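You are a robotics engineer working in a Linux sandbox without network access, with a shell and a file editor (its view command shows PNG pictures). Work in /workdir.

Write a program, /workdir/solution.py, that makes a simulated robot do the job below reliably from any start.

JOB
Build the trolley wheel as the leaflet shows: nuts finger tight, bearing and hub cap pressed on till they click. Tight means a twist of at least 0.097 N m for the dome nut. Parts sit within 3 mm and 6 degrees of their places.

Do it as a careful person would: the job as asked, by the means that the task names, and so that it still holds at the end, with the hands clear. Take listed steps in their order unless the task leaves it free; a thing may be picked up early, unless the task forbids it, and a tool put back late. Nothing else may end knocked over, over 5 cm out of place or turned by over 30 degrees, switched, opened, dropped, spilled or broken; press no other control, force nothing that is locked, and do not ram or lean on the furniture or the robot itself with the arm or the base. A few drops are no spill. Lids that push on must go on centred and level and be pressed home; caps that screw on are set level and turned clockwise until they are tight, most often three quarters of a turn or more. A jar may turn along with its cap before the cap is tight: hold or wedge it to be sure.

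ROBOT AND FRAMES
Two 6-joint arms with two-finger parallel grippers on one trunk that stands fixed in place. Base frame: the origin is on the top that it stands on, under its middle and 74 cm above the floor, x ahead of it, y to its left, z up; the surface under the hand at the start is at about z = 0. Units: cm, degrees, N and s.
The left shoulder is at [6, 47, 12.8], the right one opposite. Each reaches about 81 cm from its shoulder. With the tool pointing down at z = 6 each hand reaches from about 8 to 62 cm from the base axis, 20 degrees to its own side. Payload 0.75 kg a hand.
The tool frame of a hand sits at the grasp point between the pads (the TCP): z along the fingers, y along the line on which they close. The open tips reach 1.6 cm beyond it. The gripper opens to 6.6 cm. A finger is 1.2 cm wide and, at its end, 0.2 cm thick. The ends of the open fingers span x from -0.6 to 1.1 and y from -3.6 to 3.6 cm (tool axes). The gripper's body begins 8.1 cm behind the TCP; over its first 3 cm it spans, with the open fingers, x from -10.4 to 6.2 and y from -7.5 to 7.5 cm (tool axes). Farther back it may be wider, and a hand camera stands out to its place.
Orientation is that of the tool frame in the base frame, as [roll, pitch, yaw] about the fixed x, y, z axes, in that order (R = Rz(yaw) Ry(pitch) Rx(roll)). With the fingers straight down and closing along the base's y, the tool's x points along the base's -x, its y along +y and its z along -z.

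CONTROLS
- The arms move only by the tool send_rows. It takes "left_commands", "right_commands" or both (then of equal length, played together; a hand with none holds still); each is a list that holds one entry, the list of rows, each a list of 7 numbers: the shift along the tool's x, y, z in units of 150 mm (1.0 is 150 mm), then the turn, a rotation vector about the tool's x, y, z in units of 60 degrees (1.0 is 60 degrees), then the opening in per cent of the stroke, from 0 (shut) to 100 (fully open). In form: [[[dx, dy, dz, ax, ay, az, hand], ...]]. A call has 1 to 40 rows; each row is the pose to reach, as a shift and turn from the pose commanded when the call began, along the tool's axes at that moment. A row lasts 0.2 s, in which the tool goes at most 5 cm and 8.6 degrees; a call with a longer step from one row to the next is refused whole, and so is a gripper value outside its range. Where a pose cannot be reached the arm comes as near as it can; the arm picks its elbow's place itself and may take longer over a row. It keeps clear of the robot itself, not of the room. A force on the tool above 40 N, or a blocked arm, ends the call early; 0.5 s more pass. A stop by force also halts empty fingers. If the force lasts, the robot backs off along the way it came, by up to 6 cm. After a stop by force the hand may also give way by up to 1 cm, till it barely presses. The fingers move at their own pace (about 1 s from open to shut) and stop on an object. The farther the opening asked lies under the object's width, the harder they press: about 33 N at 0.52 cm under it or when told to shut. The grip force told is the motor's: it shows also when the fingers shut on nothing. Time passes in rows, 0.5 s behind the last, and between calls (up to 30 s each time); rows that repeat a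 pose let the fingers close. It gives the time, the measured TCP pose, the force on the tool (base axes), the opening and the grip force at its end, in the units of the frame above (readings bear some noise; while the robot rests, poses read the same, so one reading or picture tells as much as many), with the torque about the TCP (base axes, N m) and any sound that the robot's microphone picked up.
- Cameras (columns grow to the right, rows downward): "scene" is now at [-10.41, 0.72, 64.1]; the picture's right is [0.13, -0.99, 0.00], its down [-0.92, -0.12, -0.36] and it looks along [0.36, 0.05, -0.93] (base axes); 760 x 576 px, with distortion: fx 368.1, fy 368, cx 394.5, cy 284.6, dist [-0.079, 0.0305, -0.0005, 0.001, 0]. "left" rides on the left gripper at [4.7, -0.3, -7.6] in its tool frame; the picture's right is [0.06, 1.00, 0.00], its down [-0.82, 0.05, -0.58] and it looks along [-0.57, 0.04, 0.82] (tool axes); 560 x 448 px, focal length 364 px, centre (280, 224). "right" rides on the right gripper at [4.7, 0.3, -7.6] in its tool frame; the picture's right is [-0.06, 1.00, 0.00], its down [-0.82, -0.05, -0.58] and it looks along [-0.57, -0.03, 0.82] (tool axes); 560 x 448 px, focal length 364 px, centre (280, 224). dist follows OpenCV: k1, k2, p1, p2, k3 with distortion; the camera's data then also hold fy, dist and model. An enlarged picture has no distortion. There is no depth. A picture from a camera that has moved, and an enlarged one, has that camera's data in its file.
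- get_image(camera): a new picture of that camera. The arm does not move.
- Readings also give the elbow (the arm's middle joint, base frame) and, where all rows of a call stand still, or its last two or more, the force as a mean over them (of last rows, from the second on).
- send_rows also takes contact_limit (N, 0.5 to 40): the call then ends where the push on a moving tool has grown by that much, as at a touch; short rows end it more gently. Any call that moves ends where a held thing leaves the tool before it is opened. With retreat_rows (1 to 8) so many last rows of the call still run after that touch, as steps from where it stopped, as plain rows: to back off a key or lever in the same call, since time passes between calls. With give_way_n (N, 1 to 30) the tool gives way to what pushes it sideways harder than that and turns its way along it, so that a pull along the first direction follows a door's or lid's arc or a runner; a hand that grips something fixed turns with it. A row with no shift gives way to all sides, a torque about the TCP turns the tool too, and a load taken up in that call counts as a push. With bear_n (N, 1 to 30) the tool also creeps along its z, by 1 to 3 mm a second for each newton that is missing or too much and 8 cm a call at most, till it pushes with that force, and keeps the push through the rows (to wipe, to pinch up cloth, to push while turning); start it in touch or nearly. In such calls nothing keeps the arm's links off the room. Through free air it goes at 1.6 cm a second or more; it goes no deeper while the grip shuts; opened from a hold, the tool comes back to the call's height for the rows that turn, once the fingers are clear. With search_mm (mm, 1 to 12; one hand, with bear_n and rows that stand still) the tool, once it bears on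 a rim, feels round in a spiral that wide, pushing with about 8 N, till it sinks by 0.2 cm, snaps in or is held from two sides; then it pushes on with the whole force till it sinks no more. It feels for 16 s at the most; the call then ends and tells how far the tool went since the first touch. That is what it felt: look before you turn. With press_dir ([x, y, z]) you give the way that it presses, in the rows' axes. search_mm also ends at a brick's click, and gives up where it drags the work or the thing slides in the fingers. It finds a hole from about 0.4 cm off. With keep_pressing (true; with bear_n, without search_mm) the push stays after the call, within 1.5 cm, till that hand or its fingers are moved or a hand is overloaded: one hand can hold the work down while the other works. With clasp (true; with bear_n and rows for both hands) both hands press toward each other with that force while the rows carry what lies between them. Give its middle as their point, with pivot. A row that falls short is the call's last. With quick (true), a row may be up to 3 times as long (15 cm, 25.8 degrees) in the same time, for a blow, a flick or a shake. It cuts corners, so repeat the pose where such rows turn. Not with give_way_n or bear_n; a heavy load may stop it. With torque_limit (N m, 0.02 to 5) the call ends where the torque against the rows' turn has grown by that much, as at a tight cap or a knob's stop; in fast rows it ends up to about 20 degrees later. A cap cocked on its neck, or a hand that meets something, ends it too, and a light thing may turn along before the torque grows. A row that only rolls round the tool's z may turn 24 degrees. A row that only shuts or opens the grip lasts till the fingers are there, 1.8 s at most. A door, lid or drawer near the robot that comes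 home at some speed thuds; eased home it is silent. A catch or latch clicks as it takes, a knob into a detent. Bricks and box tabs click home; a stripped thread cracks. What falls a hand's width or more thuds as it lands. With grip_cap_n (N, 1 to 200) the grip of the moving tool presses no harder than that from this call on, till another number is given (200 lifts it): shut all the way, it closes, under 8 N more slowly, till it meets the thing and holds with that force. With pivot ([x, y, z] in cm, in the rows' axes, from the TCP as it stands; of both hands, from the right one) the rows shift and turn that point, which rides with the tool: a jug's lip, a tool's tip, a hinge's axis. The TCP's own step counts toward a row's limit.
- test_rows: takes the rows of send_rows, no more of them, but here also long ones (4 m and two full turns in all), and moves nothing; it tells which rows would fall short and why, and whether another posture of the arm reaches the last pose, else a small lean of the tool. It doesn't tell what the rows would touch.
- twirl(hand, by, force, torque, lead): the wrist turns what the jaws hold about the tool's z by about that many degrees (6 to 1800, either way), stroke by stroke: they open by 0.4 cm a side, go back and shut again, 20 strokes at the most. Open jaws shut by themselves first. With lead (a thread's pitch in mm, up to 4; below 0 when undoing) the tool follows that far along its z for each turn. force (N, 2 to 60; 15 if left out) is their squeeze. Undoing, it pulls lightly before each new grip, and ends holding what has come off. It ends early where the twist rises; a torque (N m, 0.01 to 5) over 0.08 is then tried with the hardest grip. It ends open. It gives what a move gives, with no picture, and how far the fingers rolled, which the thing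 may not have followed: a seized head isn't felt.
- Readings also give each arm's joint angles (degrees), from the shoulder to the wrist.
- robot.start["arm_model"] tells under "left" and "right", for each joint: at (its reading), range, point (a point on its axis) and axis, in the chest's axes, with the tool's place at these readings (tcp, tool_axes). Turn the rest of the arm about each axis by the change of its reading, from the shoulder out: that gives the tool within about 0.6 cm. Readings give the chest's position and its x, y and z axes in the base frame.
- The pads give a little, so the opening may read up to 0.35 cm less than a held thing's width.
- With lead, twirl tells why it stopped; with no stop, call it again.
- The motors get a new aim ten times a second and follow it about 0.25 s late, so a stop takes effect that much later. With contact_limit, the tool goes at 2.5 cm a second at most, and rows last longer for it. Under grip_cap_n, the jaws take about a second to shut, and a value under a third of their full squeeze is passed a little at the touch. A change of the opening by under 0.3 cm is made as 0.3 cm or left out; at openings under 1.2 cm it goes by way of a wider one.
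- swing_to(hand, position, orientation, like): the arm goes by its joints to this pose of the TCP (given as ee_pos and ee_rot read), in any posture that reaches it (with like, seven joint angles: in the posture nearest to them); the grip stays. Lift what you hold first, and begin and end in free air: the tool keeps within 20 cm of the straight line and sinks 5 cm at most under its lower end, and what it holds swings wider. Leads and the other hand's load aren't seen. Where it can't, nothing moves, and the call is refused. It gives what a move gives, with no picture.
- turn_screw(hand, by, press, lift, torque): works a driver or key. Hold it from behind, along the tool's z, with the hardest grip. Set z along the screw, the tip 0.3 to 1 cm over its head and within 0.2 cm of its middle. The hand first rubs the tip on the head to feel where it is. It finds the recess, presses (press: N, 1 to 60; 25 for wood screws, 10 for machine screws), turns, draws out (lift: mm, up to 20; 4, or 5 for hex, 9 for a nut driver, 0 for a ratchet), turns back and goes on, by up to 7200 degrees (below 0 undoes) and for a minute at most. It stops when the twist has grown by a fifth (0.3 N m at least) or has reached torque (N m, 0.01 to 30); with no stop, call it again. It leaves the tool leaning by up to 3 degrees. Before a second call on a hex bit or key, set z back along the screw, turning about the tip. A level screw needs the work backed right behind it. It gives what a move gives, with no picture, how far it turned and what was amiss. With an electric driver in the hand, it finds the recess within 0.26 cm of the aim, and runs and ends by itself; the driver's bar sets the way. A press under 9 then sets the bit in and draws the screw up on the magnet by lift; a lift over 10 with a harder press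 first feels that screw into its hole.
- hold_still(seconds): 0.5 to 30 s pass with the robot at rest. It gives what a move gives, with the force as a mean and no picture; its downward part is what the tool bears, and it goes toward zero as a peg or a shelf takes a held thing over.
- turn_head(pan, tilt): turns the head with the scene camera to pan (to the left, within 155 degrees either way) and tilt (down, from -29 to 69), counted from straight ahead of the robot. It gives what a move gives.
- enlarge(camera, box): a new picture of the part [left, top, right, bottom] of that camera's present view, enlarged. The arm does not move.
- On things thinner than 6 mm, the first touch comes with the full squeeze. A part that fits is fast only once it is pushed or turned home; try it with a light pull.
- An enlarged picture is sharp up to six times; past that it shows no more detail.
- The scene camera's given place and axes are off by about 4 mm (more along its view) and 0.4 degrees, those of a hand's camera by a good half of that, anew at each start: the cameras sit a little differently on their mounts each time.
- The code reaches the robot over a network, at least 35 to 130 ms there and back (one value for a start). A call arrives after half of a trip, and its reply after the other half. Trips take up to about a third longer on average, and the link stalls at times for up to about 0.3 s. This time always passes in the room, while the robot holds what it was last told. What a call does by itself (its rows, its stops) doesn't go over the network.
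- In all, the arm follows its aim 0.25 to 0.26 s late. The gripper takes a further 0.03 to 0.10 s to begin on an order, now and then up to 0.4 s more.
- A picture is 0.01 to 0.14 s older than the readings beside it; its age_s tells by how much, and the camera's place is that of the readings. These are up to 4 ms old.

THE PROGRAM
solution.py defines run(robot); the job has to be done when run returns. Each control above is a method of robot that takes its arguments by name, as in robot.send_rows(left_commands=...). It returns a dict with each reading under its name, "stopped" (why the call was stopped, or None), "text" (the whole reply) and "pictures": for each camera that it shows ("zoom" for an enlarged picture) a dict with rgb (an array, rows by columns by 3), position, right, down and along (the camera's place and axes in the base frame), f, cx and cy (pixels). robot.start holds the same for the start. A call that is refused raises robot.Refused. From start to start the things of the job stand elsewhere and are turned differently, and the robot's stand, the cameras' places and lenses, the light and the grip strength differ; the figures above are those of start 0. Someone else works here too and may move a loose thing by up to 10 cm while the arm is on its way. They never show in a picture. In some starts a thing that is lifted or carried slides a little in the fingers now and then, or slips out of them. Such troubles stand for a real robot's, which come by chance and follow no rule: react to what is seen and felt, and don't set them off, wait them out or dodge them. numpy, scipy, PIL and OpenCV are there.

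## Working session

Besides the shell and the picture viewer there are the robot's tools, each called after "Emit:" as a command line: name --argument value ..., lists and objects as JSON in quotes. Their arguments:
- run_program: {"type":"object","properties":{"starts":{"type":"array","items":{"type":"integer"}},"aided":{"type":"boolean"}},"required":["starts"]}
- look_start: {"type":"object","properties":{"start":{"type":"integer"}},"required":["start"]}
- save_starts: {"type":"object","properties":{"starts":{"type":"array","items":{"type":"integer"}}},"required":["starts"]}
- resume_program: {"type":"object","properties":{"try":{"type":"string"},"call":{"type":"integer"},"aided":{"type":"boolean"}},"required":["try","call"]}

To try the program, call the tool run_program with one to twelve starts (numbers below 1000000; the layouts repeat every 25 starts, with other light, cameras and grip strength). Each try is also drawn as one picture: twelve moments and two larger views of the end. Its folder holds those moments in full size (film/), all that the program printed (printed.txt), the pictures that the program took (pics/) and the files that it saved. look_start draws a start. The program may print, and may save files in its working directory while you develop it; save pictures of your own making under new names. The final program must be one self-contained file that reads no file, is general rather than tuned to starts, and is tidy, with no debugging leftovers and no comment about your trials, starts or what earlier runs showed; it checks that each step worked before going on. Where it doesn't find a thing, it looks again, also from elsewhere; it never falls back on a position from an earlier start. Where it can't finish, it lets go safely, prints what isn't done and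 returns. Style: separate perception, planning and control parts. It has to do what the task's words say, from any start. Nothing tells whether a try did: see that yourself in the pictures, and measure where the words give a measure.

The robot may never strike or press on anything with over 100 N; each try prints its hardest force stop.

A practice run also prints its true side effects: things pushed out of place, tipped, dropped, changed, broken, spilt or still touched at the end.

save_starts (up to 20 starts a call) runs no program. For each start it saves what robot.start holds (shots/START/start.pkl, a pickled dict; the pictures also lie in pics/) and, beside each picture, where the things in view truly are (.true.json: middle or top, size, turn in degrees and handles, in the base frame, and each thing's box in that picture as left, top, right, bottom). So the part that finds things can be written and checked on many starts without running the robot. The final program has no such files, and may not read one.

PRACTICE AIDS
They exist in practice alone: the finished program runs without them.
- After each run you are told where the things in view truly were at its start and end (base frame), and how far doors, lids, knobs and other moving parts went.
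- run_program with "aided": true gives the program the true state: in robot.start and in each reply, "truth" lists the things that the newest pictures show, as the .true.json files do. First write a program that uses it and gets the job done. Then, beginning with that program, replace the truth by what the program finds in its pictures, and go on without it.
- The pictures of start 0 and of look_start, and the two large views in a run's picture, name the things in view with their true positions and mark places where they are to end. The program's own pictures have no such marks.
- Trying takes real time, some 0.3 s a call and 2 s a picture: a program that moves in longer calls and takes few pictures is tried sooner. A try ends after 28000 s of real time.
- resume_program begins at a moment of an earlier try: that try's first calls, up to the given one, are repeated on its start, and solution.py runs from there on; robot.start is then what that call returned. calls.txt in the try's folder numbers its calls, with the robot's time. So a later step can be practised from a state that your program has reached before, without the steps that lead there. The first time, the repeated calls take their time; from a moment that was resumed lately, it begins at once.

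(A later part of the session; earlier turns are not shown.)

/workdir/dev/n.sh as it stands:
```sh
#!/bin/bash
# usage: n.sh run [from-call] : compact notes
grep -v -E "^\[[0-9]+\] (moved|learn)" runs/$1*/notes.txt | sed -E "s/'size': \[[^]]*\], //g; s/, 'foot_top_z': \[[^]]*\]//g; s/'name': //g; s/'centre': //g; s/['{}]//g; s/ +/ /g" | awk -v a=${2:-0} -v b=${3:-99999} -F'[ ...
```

Emit:
run_program --starts '[212,214,217,219,220,223,200,203,205,207]' --aided true

```text
start 212: the program ran to its end; ended at 179 s after 158 calls; force stops 0; side effects: none; picture: runs/053_start212/film.png
truly, at the start (base frame, cm): studded rim half middle [20.5, -4.1, 3.0], turned -41.0 degrees; trolley tyre middle [23.6, 22.3, 2.5], turned -104.0 degrees; outer rim half middle [23.8, -22.7, 2.0], turned -51.0 degrees; spacer tube middle [20.5, -37.2, 3.4], turned -62.0 degrees; wheel bearing middle [2.7, -9.7, 0.4], turned -111.0 degrees; hub cap middle [5.3, -21.4, 0.7], turned -83.0 degrees; leaflet middle [49.4, 1.6, 13.3], turned -85.0 degrees; peg block middle [20.5, -37.2, 1.2], turned -62.0 degrees
truly, at the end (base frame, cm): studded rim half middle [20.5, -4.1, 3.0], turned -41.0 degrees; trolley tyre middle [23.6, 22.3, 2.5], turned -104.0 degrees; outer rim half middle [23.8, -22.7, 2.0], turned -51.0 degrees; spacer tube middle [20.5, -37.2, 3.4], turned -62.0 degrees; dome nut middle [12.8, -24.5, 0.9], turned -69.0 degrees; dome nut middle [7.5, -26.2, 0.9], turned -60.0 degrees; dome nut middle [13.9, -36.6, 0.9], turned -117.0 degrees; wheel bearing middle [2.7, -9.7, 0.4], turned -111.0 degrees; hub cap middle [5.3, -21.4, 0.7], turned -83.0 degrees; peg block middle [20.5, -37.2, 1.2], turned -62.0 degrees

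start 214: the program ran to its end; ended at 171 s after 151 calls; force stops 0; side effects: none; picture: runs/053_start214/film.png
truly, at the start (base frame, cm): studded rim half middle [13.1, 0.0, 3.0], turned -8.0 degrees; trolley tyre middle [14.4, 23.5, 2.5], turned -98.0 degrees; outer rim half middle [22.2, -15.6, 2.0], turned -80.0 degrees; spacer tube middle [26.4, -34.1, 3.4], turned -78.0 degrees; dome nut middle [1.3, -6.9, 0.9], turned -99.0 degrees; dome nut middle [-2.2, -19.0, 0.9], turned -102.0 degrees; dome nut middle [6.5, -30.8, 0.9], turned -78.0 degrees; dome nut middle [8.5, -35.8, 0.9], turned -87.0 degrees; wheel bearing middle [8.5, -20.2, 0.4], turned -56.0 degrees; hub cap middle [11.2, -28.7, 0.7], turned -83.0 degrees; peg block middle [26.4, -34.1, 1.2], turned -78.0 degrees; leaflet middle [46.0, -6.4, 13.3], turned -88.0 degrees
truly, at the end (base frame, cm): studded rim half middle [13.1, 0.0, 3.0], turned -8.0 degrees; trolley tyre middle [14.4, 23.5, 2.5], turned -98.0 degrees; outer rim half middle [22.2, -15.6, 2.0], turned -80.0 degrees; spacer tube middle [26.4, -34.1, 3.4], turned -78.0 degrees; dome nut middle [1.3, -6.9, 0.9], turned -99.0 degrees; dome nut middle [-2.2, -19.0, 0.9], turned -102.0 degrees; dome nut middle [6.5, -30.8, 0.9], turned -78.0 degrees; dome nut middle [8.5, -35.8, 0.9], turned -87.0 degrees; wheel bearing middle [8.5, -20.2, 0.4], turned -56.0 degrees; hub cap middle [11.2, -28.7, 0.7], turned -83.0 degrees; peg block middle [26.4, -34.1, 1.2], turned -78.0 degrees; leaflet middle [46.0, -6.4, 13.3], turned -88.0 degrees

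start 217: the program ran to its end; ended at 188 s after 157 calls; force stops 0; side effects: none; picture: runs/053_start217/film.png
truly, at the start (base frame, cm): studded rim half middle [22.4, -1.2, 3.0], turned -68.0 degrees; trolley tyre middle [20.9, 27.1, 2.5], turned -56.0 degrees; outer rim half middle [32.3, -21.6, 2.0], turned -77.0 degrees; spacer tube middle [26.2, -33.5, 3.4], turned -68.0 degrees; dome nut middle [4.7, -5.5, 0.9], turned -75.0 degrees; dome nut middle [16.4, -27.1, 0.9], turned -110.0 degrees; dome nut middle [-0.6, -21.3, 0.9], turned -99.0 degrees; dome nut middle [9.0, -18.0, 0.9], turned -120.0 degrees; wheel bearing middle [12.5, -12.2, 0.4], turned -66.0 degrees; hub cap middle [18.7, -19.5, 0.7], turned -128.0 degrees; peg block middle [26.2, -33.5, 1.2], turned -68.0 degrees; leaflet middle [50.7, 10.5, 13.3], turned -91.0 degrees
truly, at the end (base frame, cm): studded rim half middle [22.4, -1.2, 3.0], turned -68.0 degrees; trolley tyre middle [20.9, 27.1, 2.5], turned -56.0 degrees; outer rim half middle [32.3, -21.6, 2.0], turned -77.0 degrees; spacer tube middle [26.2, -33.5, 3.4], turned -68.0 degrees; dome nut middle [4.7, -5.5, 0.9], turned -75.0 degrees; dome nut middle [16.4, -27.1, 0.9], turned -110.0 degrees; dome nut middle [-0.6, -21.3, 0.9], turned -99.0 degrees; dome nut middle [9.0, -18.0, 0.9], turned -120.0 degrees; wheel bearing middle [12.5, -12.2, 0.4], turned -66.0 degrees; hub cap middle [18.7, -19.5, 0.7], turned -128.0 degrees; peg block middle [26.2, -33.5, 1.2], turned -68.0 degrees; leaflet middle [50.7, 10.5, 13.3], turned -91.0 degrees

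start 219: the program ran to its end; ended at 133 s after 112 calls; force stops 0; side effects: none; picture: runs/053_start219/film.png
truly, at the start (base frame, cm): studded rim half middle [15.4, 4.2, 3.0], turned -57.0 degrees; trolley tyre middle [12.4, 24.9, 2.5], turned -95.0 degrees; outer rim half middle [32.5, -21.7, 2.0], turned -33.0 degrees; spacer tube middle [19.5, -28.4, 3.4], turned -115.0 degrees; dome nut middle [12.1, -19.1, 0.9], turned -71.0 degrees; dome nut middle [-0.3, -9.3, 0.9], turned -107.0 degrees; dome nut middle [0.7, -25.7, 0.9], turned -79.0 degrees; dome nut middle [3.4, -22.1, 0.9], turned -59.0 degrees; wheel bearing middle [16.5, -20.4, 0.4], turned -87.0 degrees; hub cap middle [0.0, -16.8, 0.7], turned -58.0 degrees; peg block middle [19.5, -28.4, 1.2], turned -115.0 degrees
truly, at the end (base frame, cm): studded rim half middle [15.4, 4.2, 3.0], turned -57.0 degrees; trolley tyre middle [12.4, 24.9, 2.5], turned -95.0 degrees; outer rim half middle [32.5, -21.7, 2.0], turned -33.0 degrees; spacer tube middle [19.5, -28.4, 3.4], turned -115.0 degrees; dome nut middle [12.1, -19.1, 0.9], turned -71.0 degrees; dome nut middle [-0.3, -9.3, 0.9], turned -107.0 degrees; dome nut middle [0.7, -25.7, 0.9], turned -79.0 degrees; dome nut middle [3.4, -22.1, 0.9], turned -59.0 degrees; wheel bearing middle [16.5, -20.4, 0.4], turned -87.0 degrees; hub cap middle [0.0, -16.8, 0.7], turned -58.0 degrees; peg block middle [19.5, -28.4, 1.2], turned -115.0 degrees

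start 220: the program ran to its end; ended at 183 s after 156 calls; force stops 0; side effects: none; picture: runs/053_start220/film.png
truly, at the start (base frame, cm): studded rim half middle [20.2, -4.1, 3.0], turned -62.0 degrees; trolley tyre middle [20.4, 23.5, 2.5], turned -58.0 degrees; outer rim half middle [23.6, -22.4, 2.0], turned -50.0 degrees; spacer tube middle [20.0, -39.0, 3.4], turned -74.0 degrees; dome nut middle [6.2, -11.0, 0.9], turned -64.0 degrees; dome nut middle [0.7, -10.2, 0.9], turned -67.0 degrees; dome nut middle [7.4, -19.7, 0.9], turned -97.0 degrees; dome nut middle [12.4, -37.0, 0.9], turned -73.0 degrees; wheel bearing middle [11.2, -21.0, 0.4], turned -95.0 degrees; hub cap middle [10.1, -31.0, 0.7], turned -79.0 degrees; peg block middle [20.0, -39.0, 1.2], turned -74.0 degrees; leaflet middle [48.4, -4.7, 13.3], turned -93.0 degrees
truly, at the end (base frame, cm): studded rim half middle [20.2, -4.1, 3.0], turned -62.0 degrees; trolley tyre middle [20.4, 23.5, 2.5], turned -58.0 degrees; outer rim half middle [23.6, -22.4, 2.0], turned -50.0 degrees; spacer tube middle [20.0, -39.0, 3.4], turned -74.0 degrees; dome nut middle [6.2, -11.0, 0.9], turned -64.0 degrees; dome nut middle [0.7, -10.2, 0.9], turned -67.0 degrees; dome nut middle [7.4, -19.7, 0.9], turned -97.0 degrees; dome nut middle [12.4, -37.0, 0.9], turned -73.0 degrees; wheel bearing middle [11.2, -21.0, 0.4], turned -95.0 degrees; hub cap middle [10.1, -31.0, 0.7], turned -79.0 degrees; peg block middle [20.0, -39.0, 1.2], turned -74.0 degrees

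start 223: the program ran to its end; ended at 180 s after 156 calls; force stops 0; side effects: none; picture: runs/053_start223/film.png
truly, at the start (base frame, cm): studded rim half middle [21.3, -1.9, 3.0], turned -9.0 degrees; trolley tyre middle [8.3, 20.7, 2.5], turned -88.0 degrees; outer rim half middle [25.6, -21.0, 2.0], turned -67.0 degrees; spacer tube middle [31.2, -34.9, 3.4], turned -90.0 degrees; dome nut middle [12.7, -21.9, 0.9], turned -100.0 degrees; dome nut middle [0.3, -19.0, 0.9], turned -60.0 degrees; dome nut middle [12.4, -17.2, 0.9], turned -94.0 degrees; dome nut middle [3.1, -24.5, 0.9], turned -78.0 degrees; wheel bearing middle [7.4, -12.2, 0.4], turned -88.0 degrees; hub cap middle [8.2, -30.1, 0.7], turned -107.0 degrees; leaflet middle [48.4, -5.2, 13.3], turned -93.0 degrees; peg block middle [31.2, -34.9, 1.2], turned -90.0 degrees
truly, at the end (base frame, cm): studded rim half middle [21.3, -1.9, 3.0], turned -9.0 degrees; trolley tyre middle [8.3, 20.7, 2.5], turned -88.0 degrees; outer rim half middle [25.6, -21.0, 2.0], turned -67.0 degrees; spacer tube middle [31.2, -34.9, 3.4], turned -90.0 degrees; dome nut middle [12.7, -21.9, 0.9], turned -100.0 degrees; dome nut middle [0.3, -19.0, 0.9], turned -60.0 degrees; dome nut middle [12.4, -17.2, 0.9], turned -94.0 degrees; dome nut middle [3.1, -24.5, 0.9], turned -78.0 degrees; wheel bearing middle [7.4, -12.2, 0.4], turned -88.0 degrees; hub cap middle [8.2, -30.1, 0.7], turned -107.0 degrees; peg block middle [31.2, -34.9, 1.2], turned -90.0 degrees

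start 200: the program ran to its end; ended at 188 s after 156 calls; force stops 0; side effects: none; picture: runs/053_start200/film.png
truly, at the start (base frame, cm): studded rim half middle [14.0, -4.4, 3.0], turned -72.0 degrees; trolley tyre middle [15.8, 26.0, 2.5], turned -75.0 degrees; outer rim half middle [26.3, -23.2, 2.0], turned -21.0 degrees; spacer tube middle [20.7, -36.3, 3.4], turned -108.0 degrees; dome nut middle [3.8, -25.2, 0.9], turned -83.0 degrees; peg block middle [20.7, -36.3, 1.2], turned -108.0 degrees
truly, at the end (base frame, cm): studded rim half middle [14.0, -4.4, 3.0], turned -72.0 degrees; trolley tyre middle [15.8, 26.0, 2.5], turned -75.0 degrees; outer rim half middle [26.3, -23.2, 2.0], turned -21.0 degrees; spacer tube middle [20.7, -36.3, 3.4], turned -108.0 degrees; dome nut middle [3.8, -25.2, 0.9], turned -83.0 degrees; dome nut middle [12.8, -28.2, 0.9], turned -91.0 degrees; wheel bearing middle [9.8, -22.6, 0.4], turned -104.0 degrees; peg block middle [20.7, -36.3, 1.2], turned -108.0 degrees

start 203: the program ran to its end; ended at 189 s after 158 calls; force stops 0; side effects: none; picture: runs/053_start203/film.png
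truly, at the start (base frame, cm): studded rim half middle [22.0, -2.0, 3.0], turned -26.0 degrees; trolley tyre middle [23.3, 24.4, 2.5], turned -89.0 degrees; outer rim half middle [24.9, -20.1, 2.0], turned -52.0 degrees; spacer tube middle [26.5, -37.5, 3.4], turned -84.0 degrees; dome nut middle [4.2, -8.8, 0.9], turned -51.0 degrees; dome nut middle [5.3, -16.0, 0.9], turned -96.0 degrees; dome nut middle [7.1, -25.9, 0.9], turned -90.0 degrees; dome nut middle [11.8, -35.3, 0.9], turned -53.0 degrees; wheel bearing middle [9.4, -8.7, 0.4], turned -58.0 degrees; hub cap middle [12.8, -26.5, 0.7], turned -106.0 degrees; peg block middle [26.5, -37.5, 1.2], turned -84.0 degrees; leaflet middle [49.7, 10.4, 13.3], turned -97.0 degrees
truly, at the end (base frame, cm): studded rim half middle [22.0, -2.0, 3.0], turned -26.0 degrees; trolley tyre middle [23.3, 24.4, 2.5], turned -89.0 degrees; outer rim half middle [24.9, -20.1, 2.0], turned -52.0 degrees; spacer tube middle [26.5, -37.5, 3.4], turned -84.0 degrees; dome nut middle [4.2, -8.8, 0.9], turned -51.0 degrees; dome nut middle [5.3, -16.0, 0.9], turned -96.0 degrees; dome nut middle [7.1, -25.9, 0.9], turned -90.0 degrees; dome nut middle [11.8, -35.3, 0.9], turned -53.0 degrees; wheel bearing middle [9.4, -8.7, 0.4], turned -58.0 degrees; hub cap middle [12.8, -26.5, 0.7], turned -106.0 degrees; peg block middle [26.5, -37.5, 1.2], turned -84.0 degrees; leaflet middle [49.7, 10.4, 13.3], turned -97.0 degrees

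start 205: the program ran to its end; ended at 192 s after 159 calls; force stops 0; side effects: none; picture: runs/053_start205/film.png
truly, at the start (base frame, cm): studded rim half middle [13.8, -10.4, 3.0], turned -37.0 degrees; trolley tyre middle [22.4, 18.7, 2.5], turned -68.0 degrees; outer rim half middle [25.3, -32.4, 2.0], turned -64.0 degrees; spacer tube middle [28.2, -45.2, 3.4], turned -105.0 degrees; dome nut middle [1.8, -14.5, 0.9], turned -84.0 degrees; dome nut middle [12.1, -31.4, 0.9], turned -108.0 degrees; dome nut middle [9.1, -22.7, 0.9], turned -100.0 degrees; dome nut middle [8.2, -28.1, 0.9], turned -74.0 degrees; wheel bearing middle [13.2, -26.5, 0.4], turned -108.0 degrees; hub cap middle [2.3, -25.6, 0.7], turned -96.0 degrees; peg block middle [28.2, -45.2, 1.2], turned -105.0 degrees; leaflet middle [50.5, -12.4, 13.3], turned -86.0 degrees
truly, at the end (base frame, cm): studded rim half middle [13.8, -10.4, 3.0], turned -37.0 degrees; trolley tyre middle [22.4, 18.7, 2.5], turned -68.0 degrees; outer rim half middle [25.3, -32.4, 2.0], turned -64.0 degrees; spacer tube middle [28.2, -45.2, 3.4], turned -105.0 degrees; dome nut middle [1.8, -14.5, 0.9], turned -84.0 degrees; dome nut middle [12.1, -31.4, 0.9], turned -108.0 degrees; dome nut middle [9.1, -22.7, 0.9], turned -100.0 degrees; dome nut middle [8.2, -28.1, 0.9], turned -74.0 degrees; wheel bearing middle [13.2, -26.5, 0.4], turned -108.0 degrees; hub cap middle [2.3, -25.6, 0.7], turned -96.0 degrees; peg block middle [28.2, -45.2, 1.2], turned -105.0 degrees; leaflet middle [50.5, -12.4, 13.3], turned -86.0 degrees

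start 207: the program ran to its end; ended at 171 s after 156 calls; force stops 0; side effects: none; picture: runs/053_start207/film.png
truly, at the start (base frame, cm): studded rim half middle [18.9, 0.5, 3.0], turned -46.0 degrees; trolley tyre middle [17.3, 24.8, 2.5], turned -79.0 degrees; outer rim half middle [25.4, -20.1, 2.0], turned -40.0 degrees; spacer tube middle [28.2, -35.0, 3.4], turned -98.0 degrees; dome nut middle [7.5, -22.0, 0.9], turned -66.0 degrees; dome nut middle [10.8, -11.7, 0.9], turned -82.0 degrees; dome nut middle [14.4, -24.3, 0.9], turned -90.0 degrees; dome nut middle [0.0, -23.6, 0.9], turned -66.0 degrees; wheel bearing middle [12.1, -17.1, 0.4], turned -72.0 degrees; hub cap middle [4.6, -28.7, 0.7], turned -104.0 degrees; leaflet middle [43.5, 11.7, 13.3], turned -82.0 degrees; peg block middle [28.2, -35.0, 1.2], turned -98.0 degrees
truly, at the end (base frame, cm): studded rim half middle [18.9, 0.5, 3.0], turned -46.0 degrees; trolley tyre middle [17.3, 24.8, 2.5], turned -79.0 degrees; outer rim half middle [25.4, -20.1, 2.0], turned -40.0 degrees; spacer tube middle [28.2, -35.0, 3.4], turned -98.0 degrees; dome nut middle [7.5, -22.0, 0.9], turned -66.0 degrees; dome nut middle [10.8, -11.7, 0.9], turned -82.0 degrees; dome nut middle [14.4, -24.3, 0.9], turned -90.0 degrees; dome nut middle [0.0, -23.6, 0.9], turned -66.0 degrees; wheel bearing middle [12.1, -17.1, 0.4], turned -72.0 degrees; hub cap middle [4.6, -28.7, 0.7], turned -104.0 degrees; peg block middle [28.2, -35.0, 1.2], turned -98.0 degrees; leaflet middle [43.5, 11.7, 13.3], turned -82.0 degrees
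```

```bash
cd /workdir && for d in runs/053*; do echo "== $d $(cat $d/printed.txt | cut -c1-100)"; W=170 dev/n.sh $(basename $d) | grep -E "FAILURE|RESULT|REFUSED|Error"; done
```

```text
== runs/053_start200 
[156] RESULT [(tyre, [5.8]), (oute, [1.4]), (hub , [3.0]), (bear, [1.3]), (spac, [1.5]), (dome, [1.8, 6.0, 1.2, 9.5])]
== runs/053_start203 
[158] RESULT [(tyre, [3.6]), (oute, [1.0]), (hub , [1.0]), (bear, [0.8]), (spac, [1.0]), (dome, [0.8, 0.8, 0.8, 2.6])]
== runs/053_start205 
[159] RESULT [(tyre, [2.5]), (oute, [1.0]), (hub , [44.0]), (bear, [0.9]), (spac, [1.0]), (dome, [0.8, 0.3, 0.5, 0.9])]
== runs/053_start207 
[156] RESULT [(tyre, [0.8]), (oute, [0.6]), (hub , [0.5]), (bear, [0.5]), (spac, [0.4]), (dome, [0.4, 0.4, 0.5, 0.5])]
== runs/053_start212 
[158] RESULT [(tyre, [2.3]), (oute, [0.6]), (hub , [53.6]), (bear, [0.2]), (spac, [0.4]), (dome, [0.5, 0.3, 9.6, 0.1])]
== runs/053_start214 
[151] RESULT [(tyre, [4.8]), (oute, [0.3]), (hub , [0.2]), (bear, [0.8]), (spac, [0.4]), (dome, [39.8, 0.9, 0.4, 2.2])]
== runs/053_start217 
[157] RESULT [(tyre, []), (oute, [0.4]), (hub , [0.5]), (bear, [0.8]), (spac, [0.6]), (dome, [0.8, 42.2, 0.7, 0.3])]
== runs/053_start219 
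[112] RESULT [(tyre, [5.1]), (oute, [3.3]), (hub , [0.8]), (bear, [0.3]), (spac, [1.1]), (dome, [0.8, 0.3, 0.1, 1.3])]
== runs/053_start220 
[156] RESULT [(tyre, [3.8]), (oute, [0.7]), (hub , [0.3]), (bear, [0.4]), (spac, [0.6]), (dome, [0.6, 0.4, 0.7, 0.7])]
== runs/053_start223 
[156] RESULT [(tyre, [2.7]), (oute, [0.4]), (hub , [23.9]), (bear, [0.4]), (spac, [0.5]), (dome, [0.5, 0.4, 0.2, 0.3])]
```

```bash
cd /workdir && wc -l src/* && cat src/j_bench.py
```

```text
   124 src/a_base.py
   234 src/b_edges.py
   224 src/c_parts.py
   143 src/d_find.py
   100 src/e_hand.py
    53 src/f_kin.py
   347 src/g_arm.py
    30 src/h_room.py
   385 src/j_bench.py
   480 src/k_build.py
  2120 total
# ======================================================================================
# Planning: looking for parts, picking them up and setting them down
# ======================================================================================
PAD = 0.3            # the middle of the finger pads lies this far along the tool's x
TYRE_WALL = 7.42     # radius of the middle of the tyre's wall
CARRY = 8.0          # height of a carried part's underside
TYRE_SAG = 3.0       # how far the tyre's free side may hang down
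RIGHTING = 38        # the pitch at which to grip a lying part, so that the hand clears the table once it stands
SCENE_AIM_ERROR = np.radians(0.4)
LOOKOUTS = [(16, 20), (4, 22), (30, 20), (22, 40)]


def upright(frame, height=0.0):
    """A pose stood upright about the point at `height` on its axis."""
    return standing(apply(frame, height * UP) - height * UP, yaw_of(frame))


def nearest_yaw(yaw, wanted, symmetry):
    return wanted + wrap(yaw - wanted, symmetry) if symmetry else wanted


def grasp_of(kind, part, facing, pitch=0.0, side=0, short=0.0):
    """The tool's pose for gripping a part. The tyre is taken by its wall, on the tool's one `side`.
    Pitched fingers have their lowest corner near the part's middle, or stay `short` of it."""
    tool = pointing_down(part[:3, 3] + kind.tips * UP + short * np.sign(pitch) * direction(facing), facing, pitch)
    return tool @ pose([0.35 * np.sign(pitch) - PAD * (pitch != 0 or kind is not NUT), side * TYRE_WALL, -TIP])


def opening_for(kind):
    return min(FULL_OPENING, kind.width + (0.7 if kind is STUDDED else 1.5))


def carry_height(kind):
    return CARRY + kind.tips + TIP + (TYRE_SAG if kind is TYRE else 0.0)


class Load:
    """A part in a hand. `held` is its pose in the tool's frame, `gripped` was that when the fingers shut."""

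    def __init__(self, arm, kind, held):
        self.arm, self.kind, self.held, self.gripped = arm, kind, held, held

    @property
    def pose(self):
        return self.arm.tool @ self.held


class Bench:
    """What is known of the table, and the handling of the parts on it."""

    def __init__(self, robot):
        self.robot = robot
        self.arms = [Arm(robot, side) for side in ("left", "right")]
        self.fixtures = MAST_POSTS + [(*arm.shoulder[:2], *post) for arm in self.arms for post in BASE_POSTS]
        self.loose = {TYRE: 1, OUTER: 1, CAP: 1, BEARING: 1, TUBE: 1, NUT: 4}
        self.spots = {kind: [] for kind in self.loose}
        self.block = []          # cylinders round the block that the tube has been taken off
        self.wheel = None
        self.witness = None      # the arm that has measured the wheel's pose
        self.stage = STUDDED     # what the wheel looks like by now
        self.nuts = {}           # stud -> whether the nut on it is tight
        self.moved = False       # whether the wheel has been moved since its nuts were counted
        self.load = None
        self.tried = []          # the poses chosen in this step, and in its failed attempts
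        self.shunned = []

    # ---- room ----
    def arm_for(self, position):
        arm = min(self.arms, key=lambda arm: arm.reach(position))
        self.park(self.other(arm))
        return arm

    def other(self, arm):
        return self.arms[1 - self.arms.index(arm)]

    def park(self, arm):
        home = pointing_down(arm.shoulder * [1, 1, 0] + [24, 0, 22], 0)
        if np.linalg.norm(difference(home, arm.tool)[:3]) > 3:
            if arm.plan(arm.route(home, 16)) is None:
                arm.move(pointing_down(arm.tool[:3, 3] + 2 * UP, facing_of(arm.tool)))
            arm.travel(home, 16)

    def obstacles(self, leaving=None):
        """Cylinders round all that stands on the table, but for the part at `leaving`."""
        things = [(kind, spot) for kind, spots in self.spots.items() for spot in spots]
        if self.wheel is not None:
            things.append((self.stage, self.wheel[:3, 3]))
        return self.fixtures + self.block + [post for kind, spot in things for post in kind.posts_at(spot, 0.4)
                                             if leaving is None or flat_distance(spot, leaving) > 1.5]

    def choose(self, arm, options, opening, height, rise=0.0, leaving=None):
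        """The cheapest of the (cost, pose, ...) options that the hand can come down to from `rise` above,
        with some room to spare. A wrist that is twisted far or nearly straight costs more."""
        posts = self.obstacles(leaving)

        def cost(option):
            own_cost, tool = option[:2]
            twist = abs(wrap(facing_of(tool) - arm.bearing(tool[:3, 3])))
            failed = sum(np.abs(difference(tool, other) * [1, 1, 1, 8, 8, 8]).max() < 1.5 for other in self.shunned)
            awkward = twist / 90 + 100 * (twist > 165) + max(0.0, 20 - arm.chain.wrist_bend(tool)) / 4
            return own_cost + awkward + failed + crowding(tool, opening, posts)

        for option in sorted(options, key=cost)[:50]:
            goal = option[1]
            spare = [pose(0.6 * direction(angle) + z * UP) @ goal for z in (1.5, -0.3) for angle in (0, 90, 180, 270)]
            if arm.can_follow(arm.route(raised(goal, rise), height), opening, spare):
                note("chose", cost(option), goal[:3, 3], wrap(facing_of(goal) - arm.bearing(goal[:3, 3])), tilt_of(goal))
                self.tried.append(goal)
                return option[1:]
        raise Failure("the %s hand has no room there" % arm.side)

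    def free_spots(self, arm, kind, near):
        """(cost, place) for the nearest places where a part can be set down with room round it."""
        posts = self.obstacles()
        places = [place for place in TABLE if 5 < place[0] < 31 and abs(place[1]) < 47 and 24 < arm.reach(place) < 48
                  and flat_distance(place, MAST) > 21]
        costs = [flat_distance(place, near) / 10 + 2 * max(0.0, kind.posts[0][0] + 3.5 - clearance(place[None], posts))
                 for place in places]
        return [(costs[k], places[k]) for k in np.argsort(costs)[:60]]

    # ---- looking ----
    def view(self, arm, target, distance, twist=0.0, height=14.0, angle=20.0):
        """Takes an empty hand to where its camera has a good view of a point."""
        facing = arm.bearing(target) + twist
        views = [(abs(pitch) / 20 + abs(aside) / 45, arm.viewpoint(target, facing + aside, distance, pitch, angle))
                 for aside in range(-90, 91, 30) for pitch in (0, -15, 15, -30)]
        arm.travel(self.choose(arm, views, FULL_OPENING, height)[0], height, opening=FULL_OPENING)

    def lookouts(self):
        """Yields picture takers that overlook the table: the scene camera, unless it looks on from too far or too
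        low to tell places well, then the hands from several places."""
        for arm in self.arms:
            self.park(arm)
        eye = self.robot.start["pictures"]["scene"]["position"] - TABLE.mean(0)
        if SCENE_AIM_ERROR * (eye @ eye) < 1.5 * eye[2]:
            yield lambda box=None: take_picture(self.robot, "scene", box)
        for x, y in LOOKOUTS:
            for arm in self.arms:
                target = np.array([x, y * np.sign(arm.shoulder[1]), 0])
                self.park(self.other(arm))
                try:
                    self.view(arm, target, 32, height=18)
                except Failure:
                    continue
                yield arm.look

    def take_stock(self, look, sought=None):
        """Adds the loose parts that a camera shows to those that are known. A tube that is sought may be lying."""
        wanted = {kind: count for kind, count in {**self.loose, LYING_TUBE: 2 * (sought is TUBE)}.items() if count}
        posts = self.fixtures + self.stage.posts_at(self.wheel[:3, 3], 0.0)
        for kind, spots in spot_parts(look, wanted, posts).items():
            others = [old for old in self.spots[kind.stood_up] if all(flat_distance(old, new) > 2.5 for new in spots)]
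            self.spots[kind.stood_up] = (spots + others)[:self.loose.get(kind)]

    def survey(self):
        for look in self.lookouts():
            self.take_stock(look)
            if all(len(self.spots[kind]) == count for kind, count in self.loose.items()):
                return

    def wheel_picture(self, arm, point, radius):
        """A picture round a point, with the nuts on the wheel and the part in the hand masked."""
        picture = arm.look_at(point, radius)
        for stud in self.nuts:
            picture.hide_part(NUT, self.wheel @ pose(STUD_PLACES[stud] + FLANGE_TOP * UP))
        if not self.loose[CAP]:
            picture.hide_part(CAP, raised(self.wheel, SEATS[CAP]))
        if self.load and self.load.arm is arm and not self.load.kind.large:
            picture.hide_part(self.load.kind, self.load.pose)
        return picture

    def sight(self, arm, kind, guess, spread, again=False):
        """Measures a standing part with the hand's camera, which also refines the arm's calibration.
        `again` says that the arm has just seen the same part from elsewhere."""
        radius = kind.radius if kind is TYRE else min(kind.radius, 6)
        picture = self.wheel_picture(arm, apply(guess, kind.height / 2 * UP), radius + spread)
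        fit = locate(picture, kind, guess, spread, 6.0 if kind.large else 0.3)
        if fit is None:
            return None
        if kind in LOOKALIKES:
            other, margin = LOOKALIKES[kind]
            rival = locate(picture, other, fit.pose, 0.8, 2.0 if kind.large else 0.3)
            if rival and rival.share + margin > fit.share:
                return None
        flat = bool(kind.large and kind.symmetry)
        level = min((0.0, kind.level), key=lambda level: abs(fit.pose[2, 3] - level) + 0.6 * abs(guess[2, 3] - level))
        depth_error = 0.003 if flat else 0.03 if kind.stood_up in (NUT, TUBE) else 0.008
        level_fits = arm.calibration.learn(arm.angles, fit.place, level, depth_error, flat, again)
        camera = arm.tool @ arm.calibration.mount()
        seen = camera @ fit.place
        if level_fits and not kind.large:
            top = along_rays(apply(seen, kind.height * UP), camera[:3, 3], level + kind.height)
            seen[:3, 3] = top - kind.height * UP
        return seen

    def sight_wheel(self, arm, spread=3.0, again=False):
        """Measures the wheel, where it was last or else anywhere in the hand's view."""
        before, seen = self.wheel, self.sight(arm, self.stage, self.wheel, spread, again)
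        if seen is None:
            points = [point for _, point in marks_in(arm.look(), self.stage.mark)]
            for point in sorted(points, key=lambda point: flat_distance(point, before[:3, 3])):
                self.wheel = standing(point * [1, 1, 0], yaw_of(self.wheel))
                seen = self.sight(arm, self.stage, self.wheel, 3.0)
                if seen is not None:
                    break
            else:
                raise WheelLost("the wheel is not where it was")
        place, yaw = upright(seen, self.stage.mark.height)[:3, 3], nearest_yaw(yaw_of(seen), yaw_of(before), 90)
        self.wheel, self.witness = standing(place, yaw), arm
        self.moved |= flat_distance(place, before[:3, 3]) > 4 or abs(yaw - yaw_of(before)) > 15

    def look_over_wheel(self, arm):
        self.park(self.other(arm))
        self.view(arm, apply(self.wheel, 3 * UP), 24)
        self.sight_wheel(arm)

    def find_wheel(self):
        """Looks for the wheel all over the table."""
        yaw, self.moved = 0.0 if self.wheel is None else yaw_of(self.wheel), True
        for look in self.lookouts():
            spots = spot_parts(look, {self.stage: 2}, self.fixtures)[self.stage]
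            for spot in sorted(spots, key=lambda spot: abs(spot[1])):
                self.wheel = standing(spot, yaw)
                arm = self.arm_for(spot)
                try:
                    self.view(arm, spot + 3 * UP, 26, height=18)
                    return self.sight_wheel(arm, 4.0)
                except Failure:
                    continue
        raise Failure("the %s was not found" % self.stage.name)

    def calibrate(self, arm):
        """Two views of the wheel from different sides tell how the arm's readings are off."""
        self.park(self.other(arm))
        for distance, twist in ((24, 0), (20, 45 * np.sign(arm.shoulder[1]))):
            self.view(arm, apply(self.wheel, 3 * UP), distance, twist, 18)
            self.sight_wheel(arm, again=twist != 0)

    def inspect_spots(self, kind):
        """Takes a close look at the places where a kind of part was seen, till one is there."""
        while self.spots[kind]:
            spot = max(self.spots[kind], key=lambda spot: np.hypot(spot[0], spot[1]))
            arm = self.arm_for(spot)
            self.spots[kind] = [other for other in self.spots[kind] if other is not spot]
            try:
                self.view(arm, spot + kind.height / 2 * UP, 17 + kind.radius)
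            except Failure:
                continue
            for shape in SHAPES.get(kind, [kind]):
                part = self.sight(arm, shape, standing(spot * [1, 1, not shape.lies]), 4.0)
                if part is not None:
                    self.spots[kind] = ([part[:3, 3]] + self.spots[kind])[:self.loose[kind]]
                    return arm, shape, upright(part)
        return None

    def find(self, kind):
        """Gives the arm that has just seen a loose part, the kind as which it stands or lies there, and its pose."""
        found, lookouts = self.inspect_spots(kind), self.lookouts()
        while found is None:
            look = next(lookouts, None)
            if look is None:
                raise Failure("no %s was found" % kind.name)
            self.take_stock(look, kind)
            found = self.inspect_spots(kind)
        return found

    # ---- handling ----
    def grasps(self, arm, kind, part):
        """(cost, pose, facing, pitch, side, short) for the ways to grip a part. Beside the robot's own body the
        hand may have to come down short of it."""
        facings = all_round = arm.bearing(part[:3, 3]) + np.arange(0, 360, 20)
        if kind.lies:
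            facings = yaw_of(part) + np.array([0, 180])
        elif kind is NUT:
            facings = yaw_of(part) + np.arange(0, 360, 60)
        elif kind is STUDDED:
            facings = yaw_of(part) + np.arange(45, 360, 90)
        ways = [(3 * (pitch != 0) + abs(pitch) / 30, facing, pitch, 0)
                for facing in facings for pitch in ((0,) if kind.large else (0, -15, 15, -30, 30))]
        if kind.lies:
            ways += [(-3, yaw_of(part) + turned, RIGHTING, 0) for turned in range(0, 360, kind.symmetry)]
        if kind is LYING_NUT:
            ways += [(4 + abs(pitch) / 30, facing + 90, pitch, 0) for facing in facings for pitch in (0, -15, 15)]
        if kind.stood_up in (NUT, BEARING, CAP) and clearance(part[None, :3, 3], self.fixtures) < 5:
            ways += [(6 - abs(pitch) / 30, facing, pitch, 1.5) for facing in all_round for pitch in (-35, -20, 20, 35)]
        side = int(np.sign(arm.shoulder[1])) if kind is TYRE else 0
        return [(cost, grasp_of(kind, part, facing, pitch, side, short), facing, pitch, side, short)
                for cost, facing, pitch, short in ways]

    def grab(self, arm, kind, part):
        """Grips a part that the arm has seen, and lifts it a little."""
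        opening, rise = opening_for(kind), max(3.5, kind.height - kind.tips + 2)
        options = self.grasps(arm, kind, part)
        grasp, facing, pitch, side, short = self.choose(arm, options, opening, 11, rise, part[:3, 3])
        arm.travel(raised(grasp, rise), 11, opening=FULL_OPENING if kind.large else opening + 1.0)
        seen = self.sight(arm, kind, part, 1.0, again=True)
        if seen is None or flat_distance(seen[:3, 3], part[:3, 3]) > 1.0:
            raise Failure("the %s is no longer where it was" % kind.name)
        if kind is not TYRE:
            yaw = nearest_yaw(yaw_of(seen), yaw_of(part), kind.symmetry)
            facing += yaw - yaw_of(part)
            part = standing(seen[:3, 3], yaw if kind.large or kind is LYING_NUT else facing)
        grasp = grasp_of(kind, part, facing, pitch, side, short)
        arm.grip(opening)
        arm.settle(raised(grasp, rise - 2.5) if kind.large else grasp, 0.1 if kind.large else 0.06, 1.0)
        if kind.large:
            arm.move(grasp, 0.5)
        elif short:
            arm.creep(grasp_of(kind, part, facing, pitch))
        held = inverse(arm.tool) @ part
        held[1, 3] = -side * TYRE_WALL
        arm.grip(0)
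        note("grabbed", kind.name, held[:3, 3], arm.width)
        if not arm.holds(kind.width):
            raise Failure("the fingers missed the %s" % kind.name)
        if kind is TUBE and part[2, 3] > TUBE.level / 2:
            self.block = [(*part[:2, 3], radius, -5.0, top) for radius, top in BLOCK_POSTS]
        if pitch == RIGHTING:
            kind, held = kind.stood_up, held @ pose([-kind.stood_up.height / 2, 0, kind.height / 2], turn_y(90))
        self.load = Load(arm, kind, held)
        if kind is not STUDDED:
            spots = self.spots[kind.stood_up]
            spots[:] = [spot for spot in spots if flat_distance(spot, part[:3, 3]) > 1.5]
        if short:
            arm.back_off(4)
        else:
            arm.lift(1.0 if kind is STUDDED else 3.0, 0.5, free=False)
        return self.load

    def release(self, rise):
        arm, kind, self.load = self.load.arm, self.load.kind, None
        arm.grip(opening_for(kind) if kind.large else kind.width + 0.9)
        arm.lift(rise, free=False)

    def set_down(self, part, height):
        """Carries the load at a height to the pose `part` on the table, lowers it till it stands, and lets go."""
        arm, kind, tool = self.load.arm, self.load.kind, part @ inverse(self.load.held)
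        arm.travel(raised(tool, 1.0 if kind is STUDDED else 1.0 + kind.height - kind.tips), height)
        arm.lower(raised(tool, -0.1), 12)
        self.release(kind.height - kind.tips + 2)

    def set_aside(self):
        """Sets the load down at a free place; a lying one so that it can be stood up from there. The hand
        goes across the arm's direction for a steep pitch, which would else straighten the wrist."""
        arm, kind, tool = self.load.arm, self.load.kind, inverse(self.load.held)
        twists = (-120, -90, -60, 60, 90, 120) if kind.lies or tilt_of(tool) > RIGHTING else range(-60, 61, 30)
        posts, options = self.obstacles(), []
        for cost, spot in self.free_spots(arm, kind, self.load.pose[:3, 3]):
            for twist in twists:
                part = standing(spot, arm.bearing(spot) + twist - (0 if kind.lies else facing_of(tool)))
                next_grip = kind.lies * crowding(grasp_of(kind, part, yaw_of(part), RIGHTING), opening_for(kind), posts)
                options.append((cost + next_grip, part @ tool, part))
        _, part = self.choose(arm, options, opening_for(kind), carry_height(kind), 1.0)
        self.set_down(part, carry_height(kind))
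        self.spots[kind.stood_up].append(part[:3, 3])

    def fetch(self, kind):
        """Picks up a part with the hand upright. One that lies or is hemmed in is first stood at a free place."""
        for _ in range(8):
            load = self.grab(*self.find(kind))
            if load.kind is kind and tilt_of(load.held) < 8:
                return load
            self.set_aside()
        raise Failure("the %s cannot be taken with the hand upright" % kind.name)

    def clear_hands(self):
        """Sets down what is still held and parks the hands."""
        reply = self.robot.hold_still(seconds=0.5)
        for arm in self.arms:
            arm.read(reply)
            if not (self.load and self.load.arm is arm and arm.holds(self.load.kind.width)):
                self.load = None if self.load and self.load.arm is arm else self.load
                arm.grip(min(FULL_OPENING, arm.width + 0.8))
            if arm.tool[2, 3] < 13:
                arm.back_off(4)
        if self.load:
            self.park(self.other(self.load.arm))
            if self.load.kind is STUDDED:
                self.set_down(self.wheel, 0.0)
            else:
                self.set_aside()
        for arm in self.arms:
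            self.park(arm)
```

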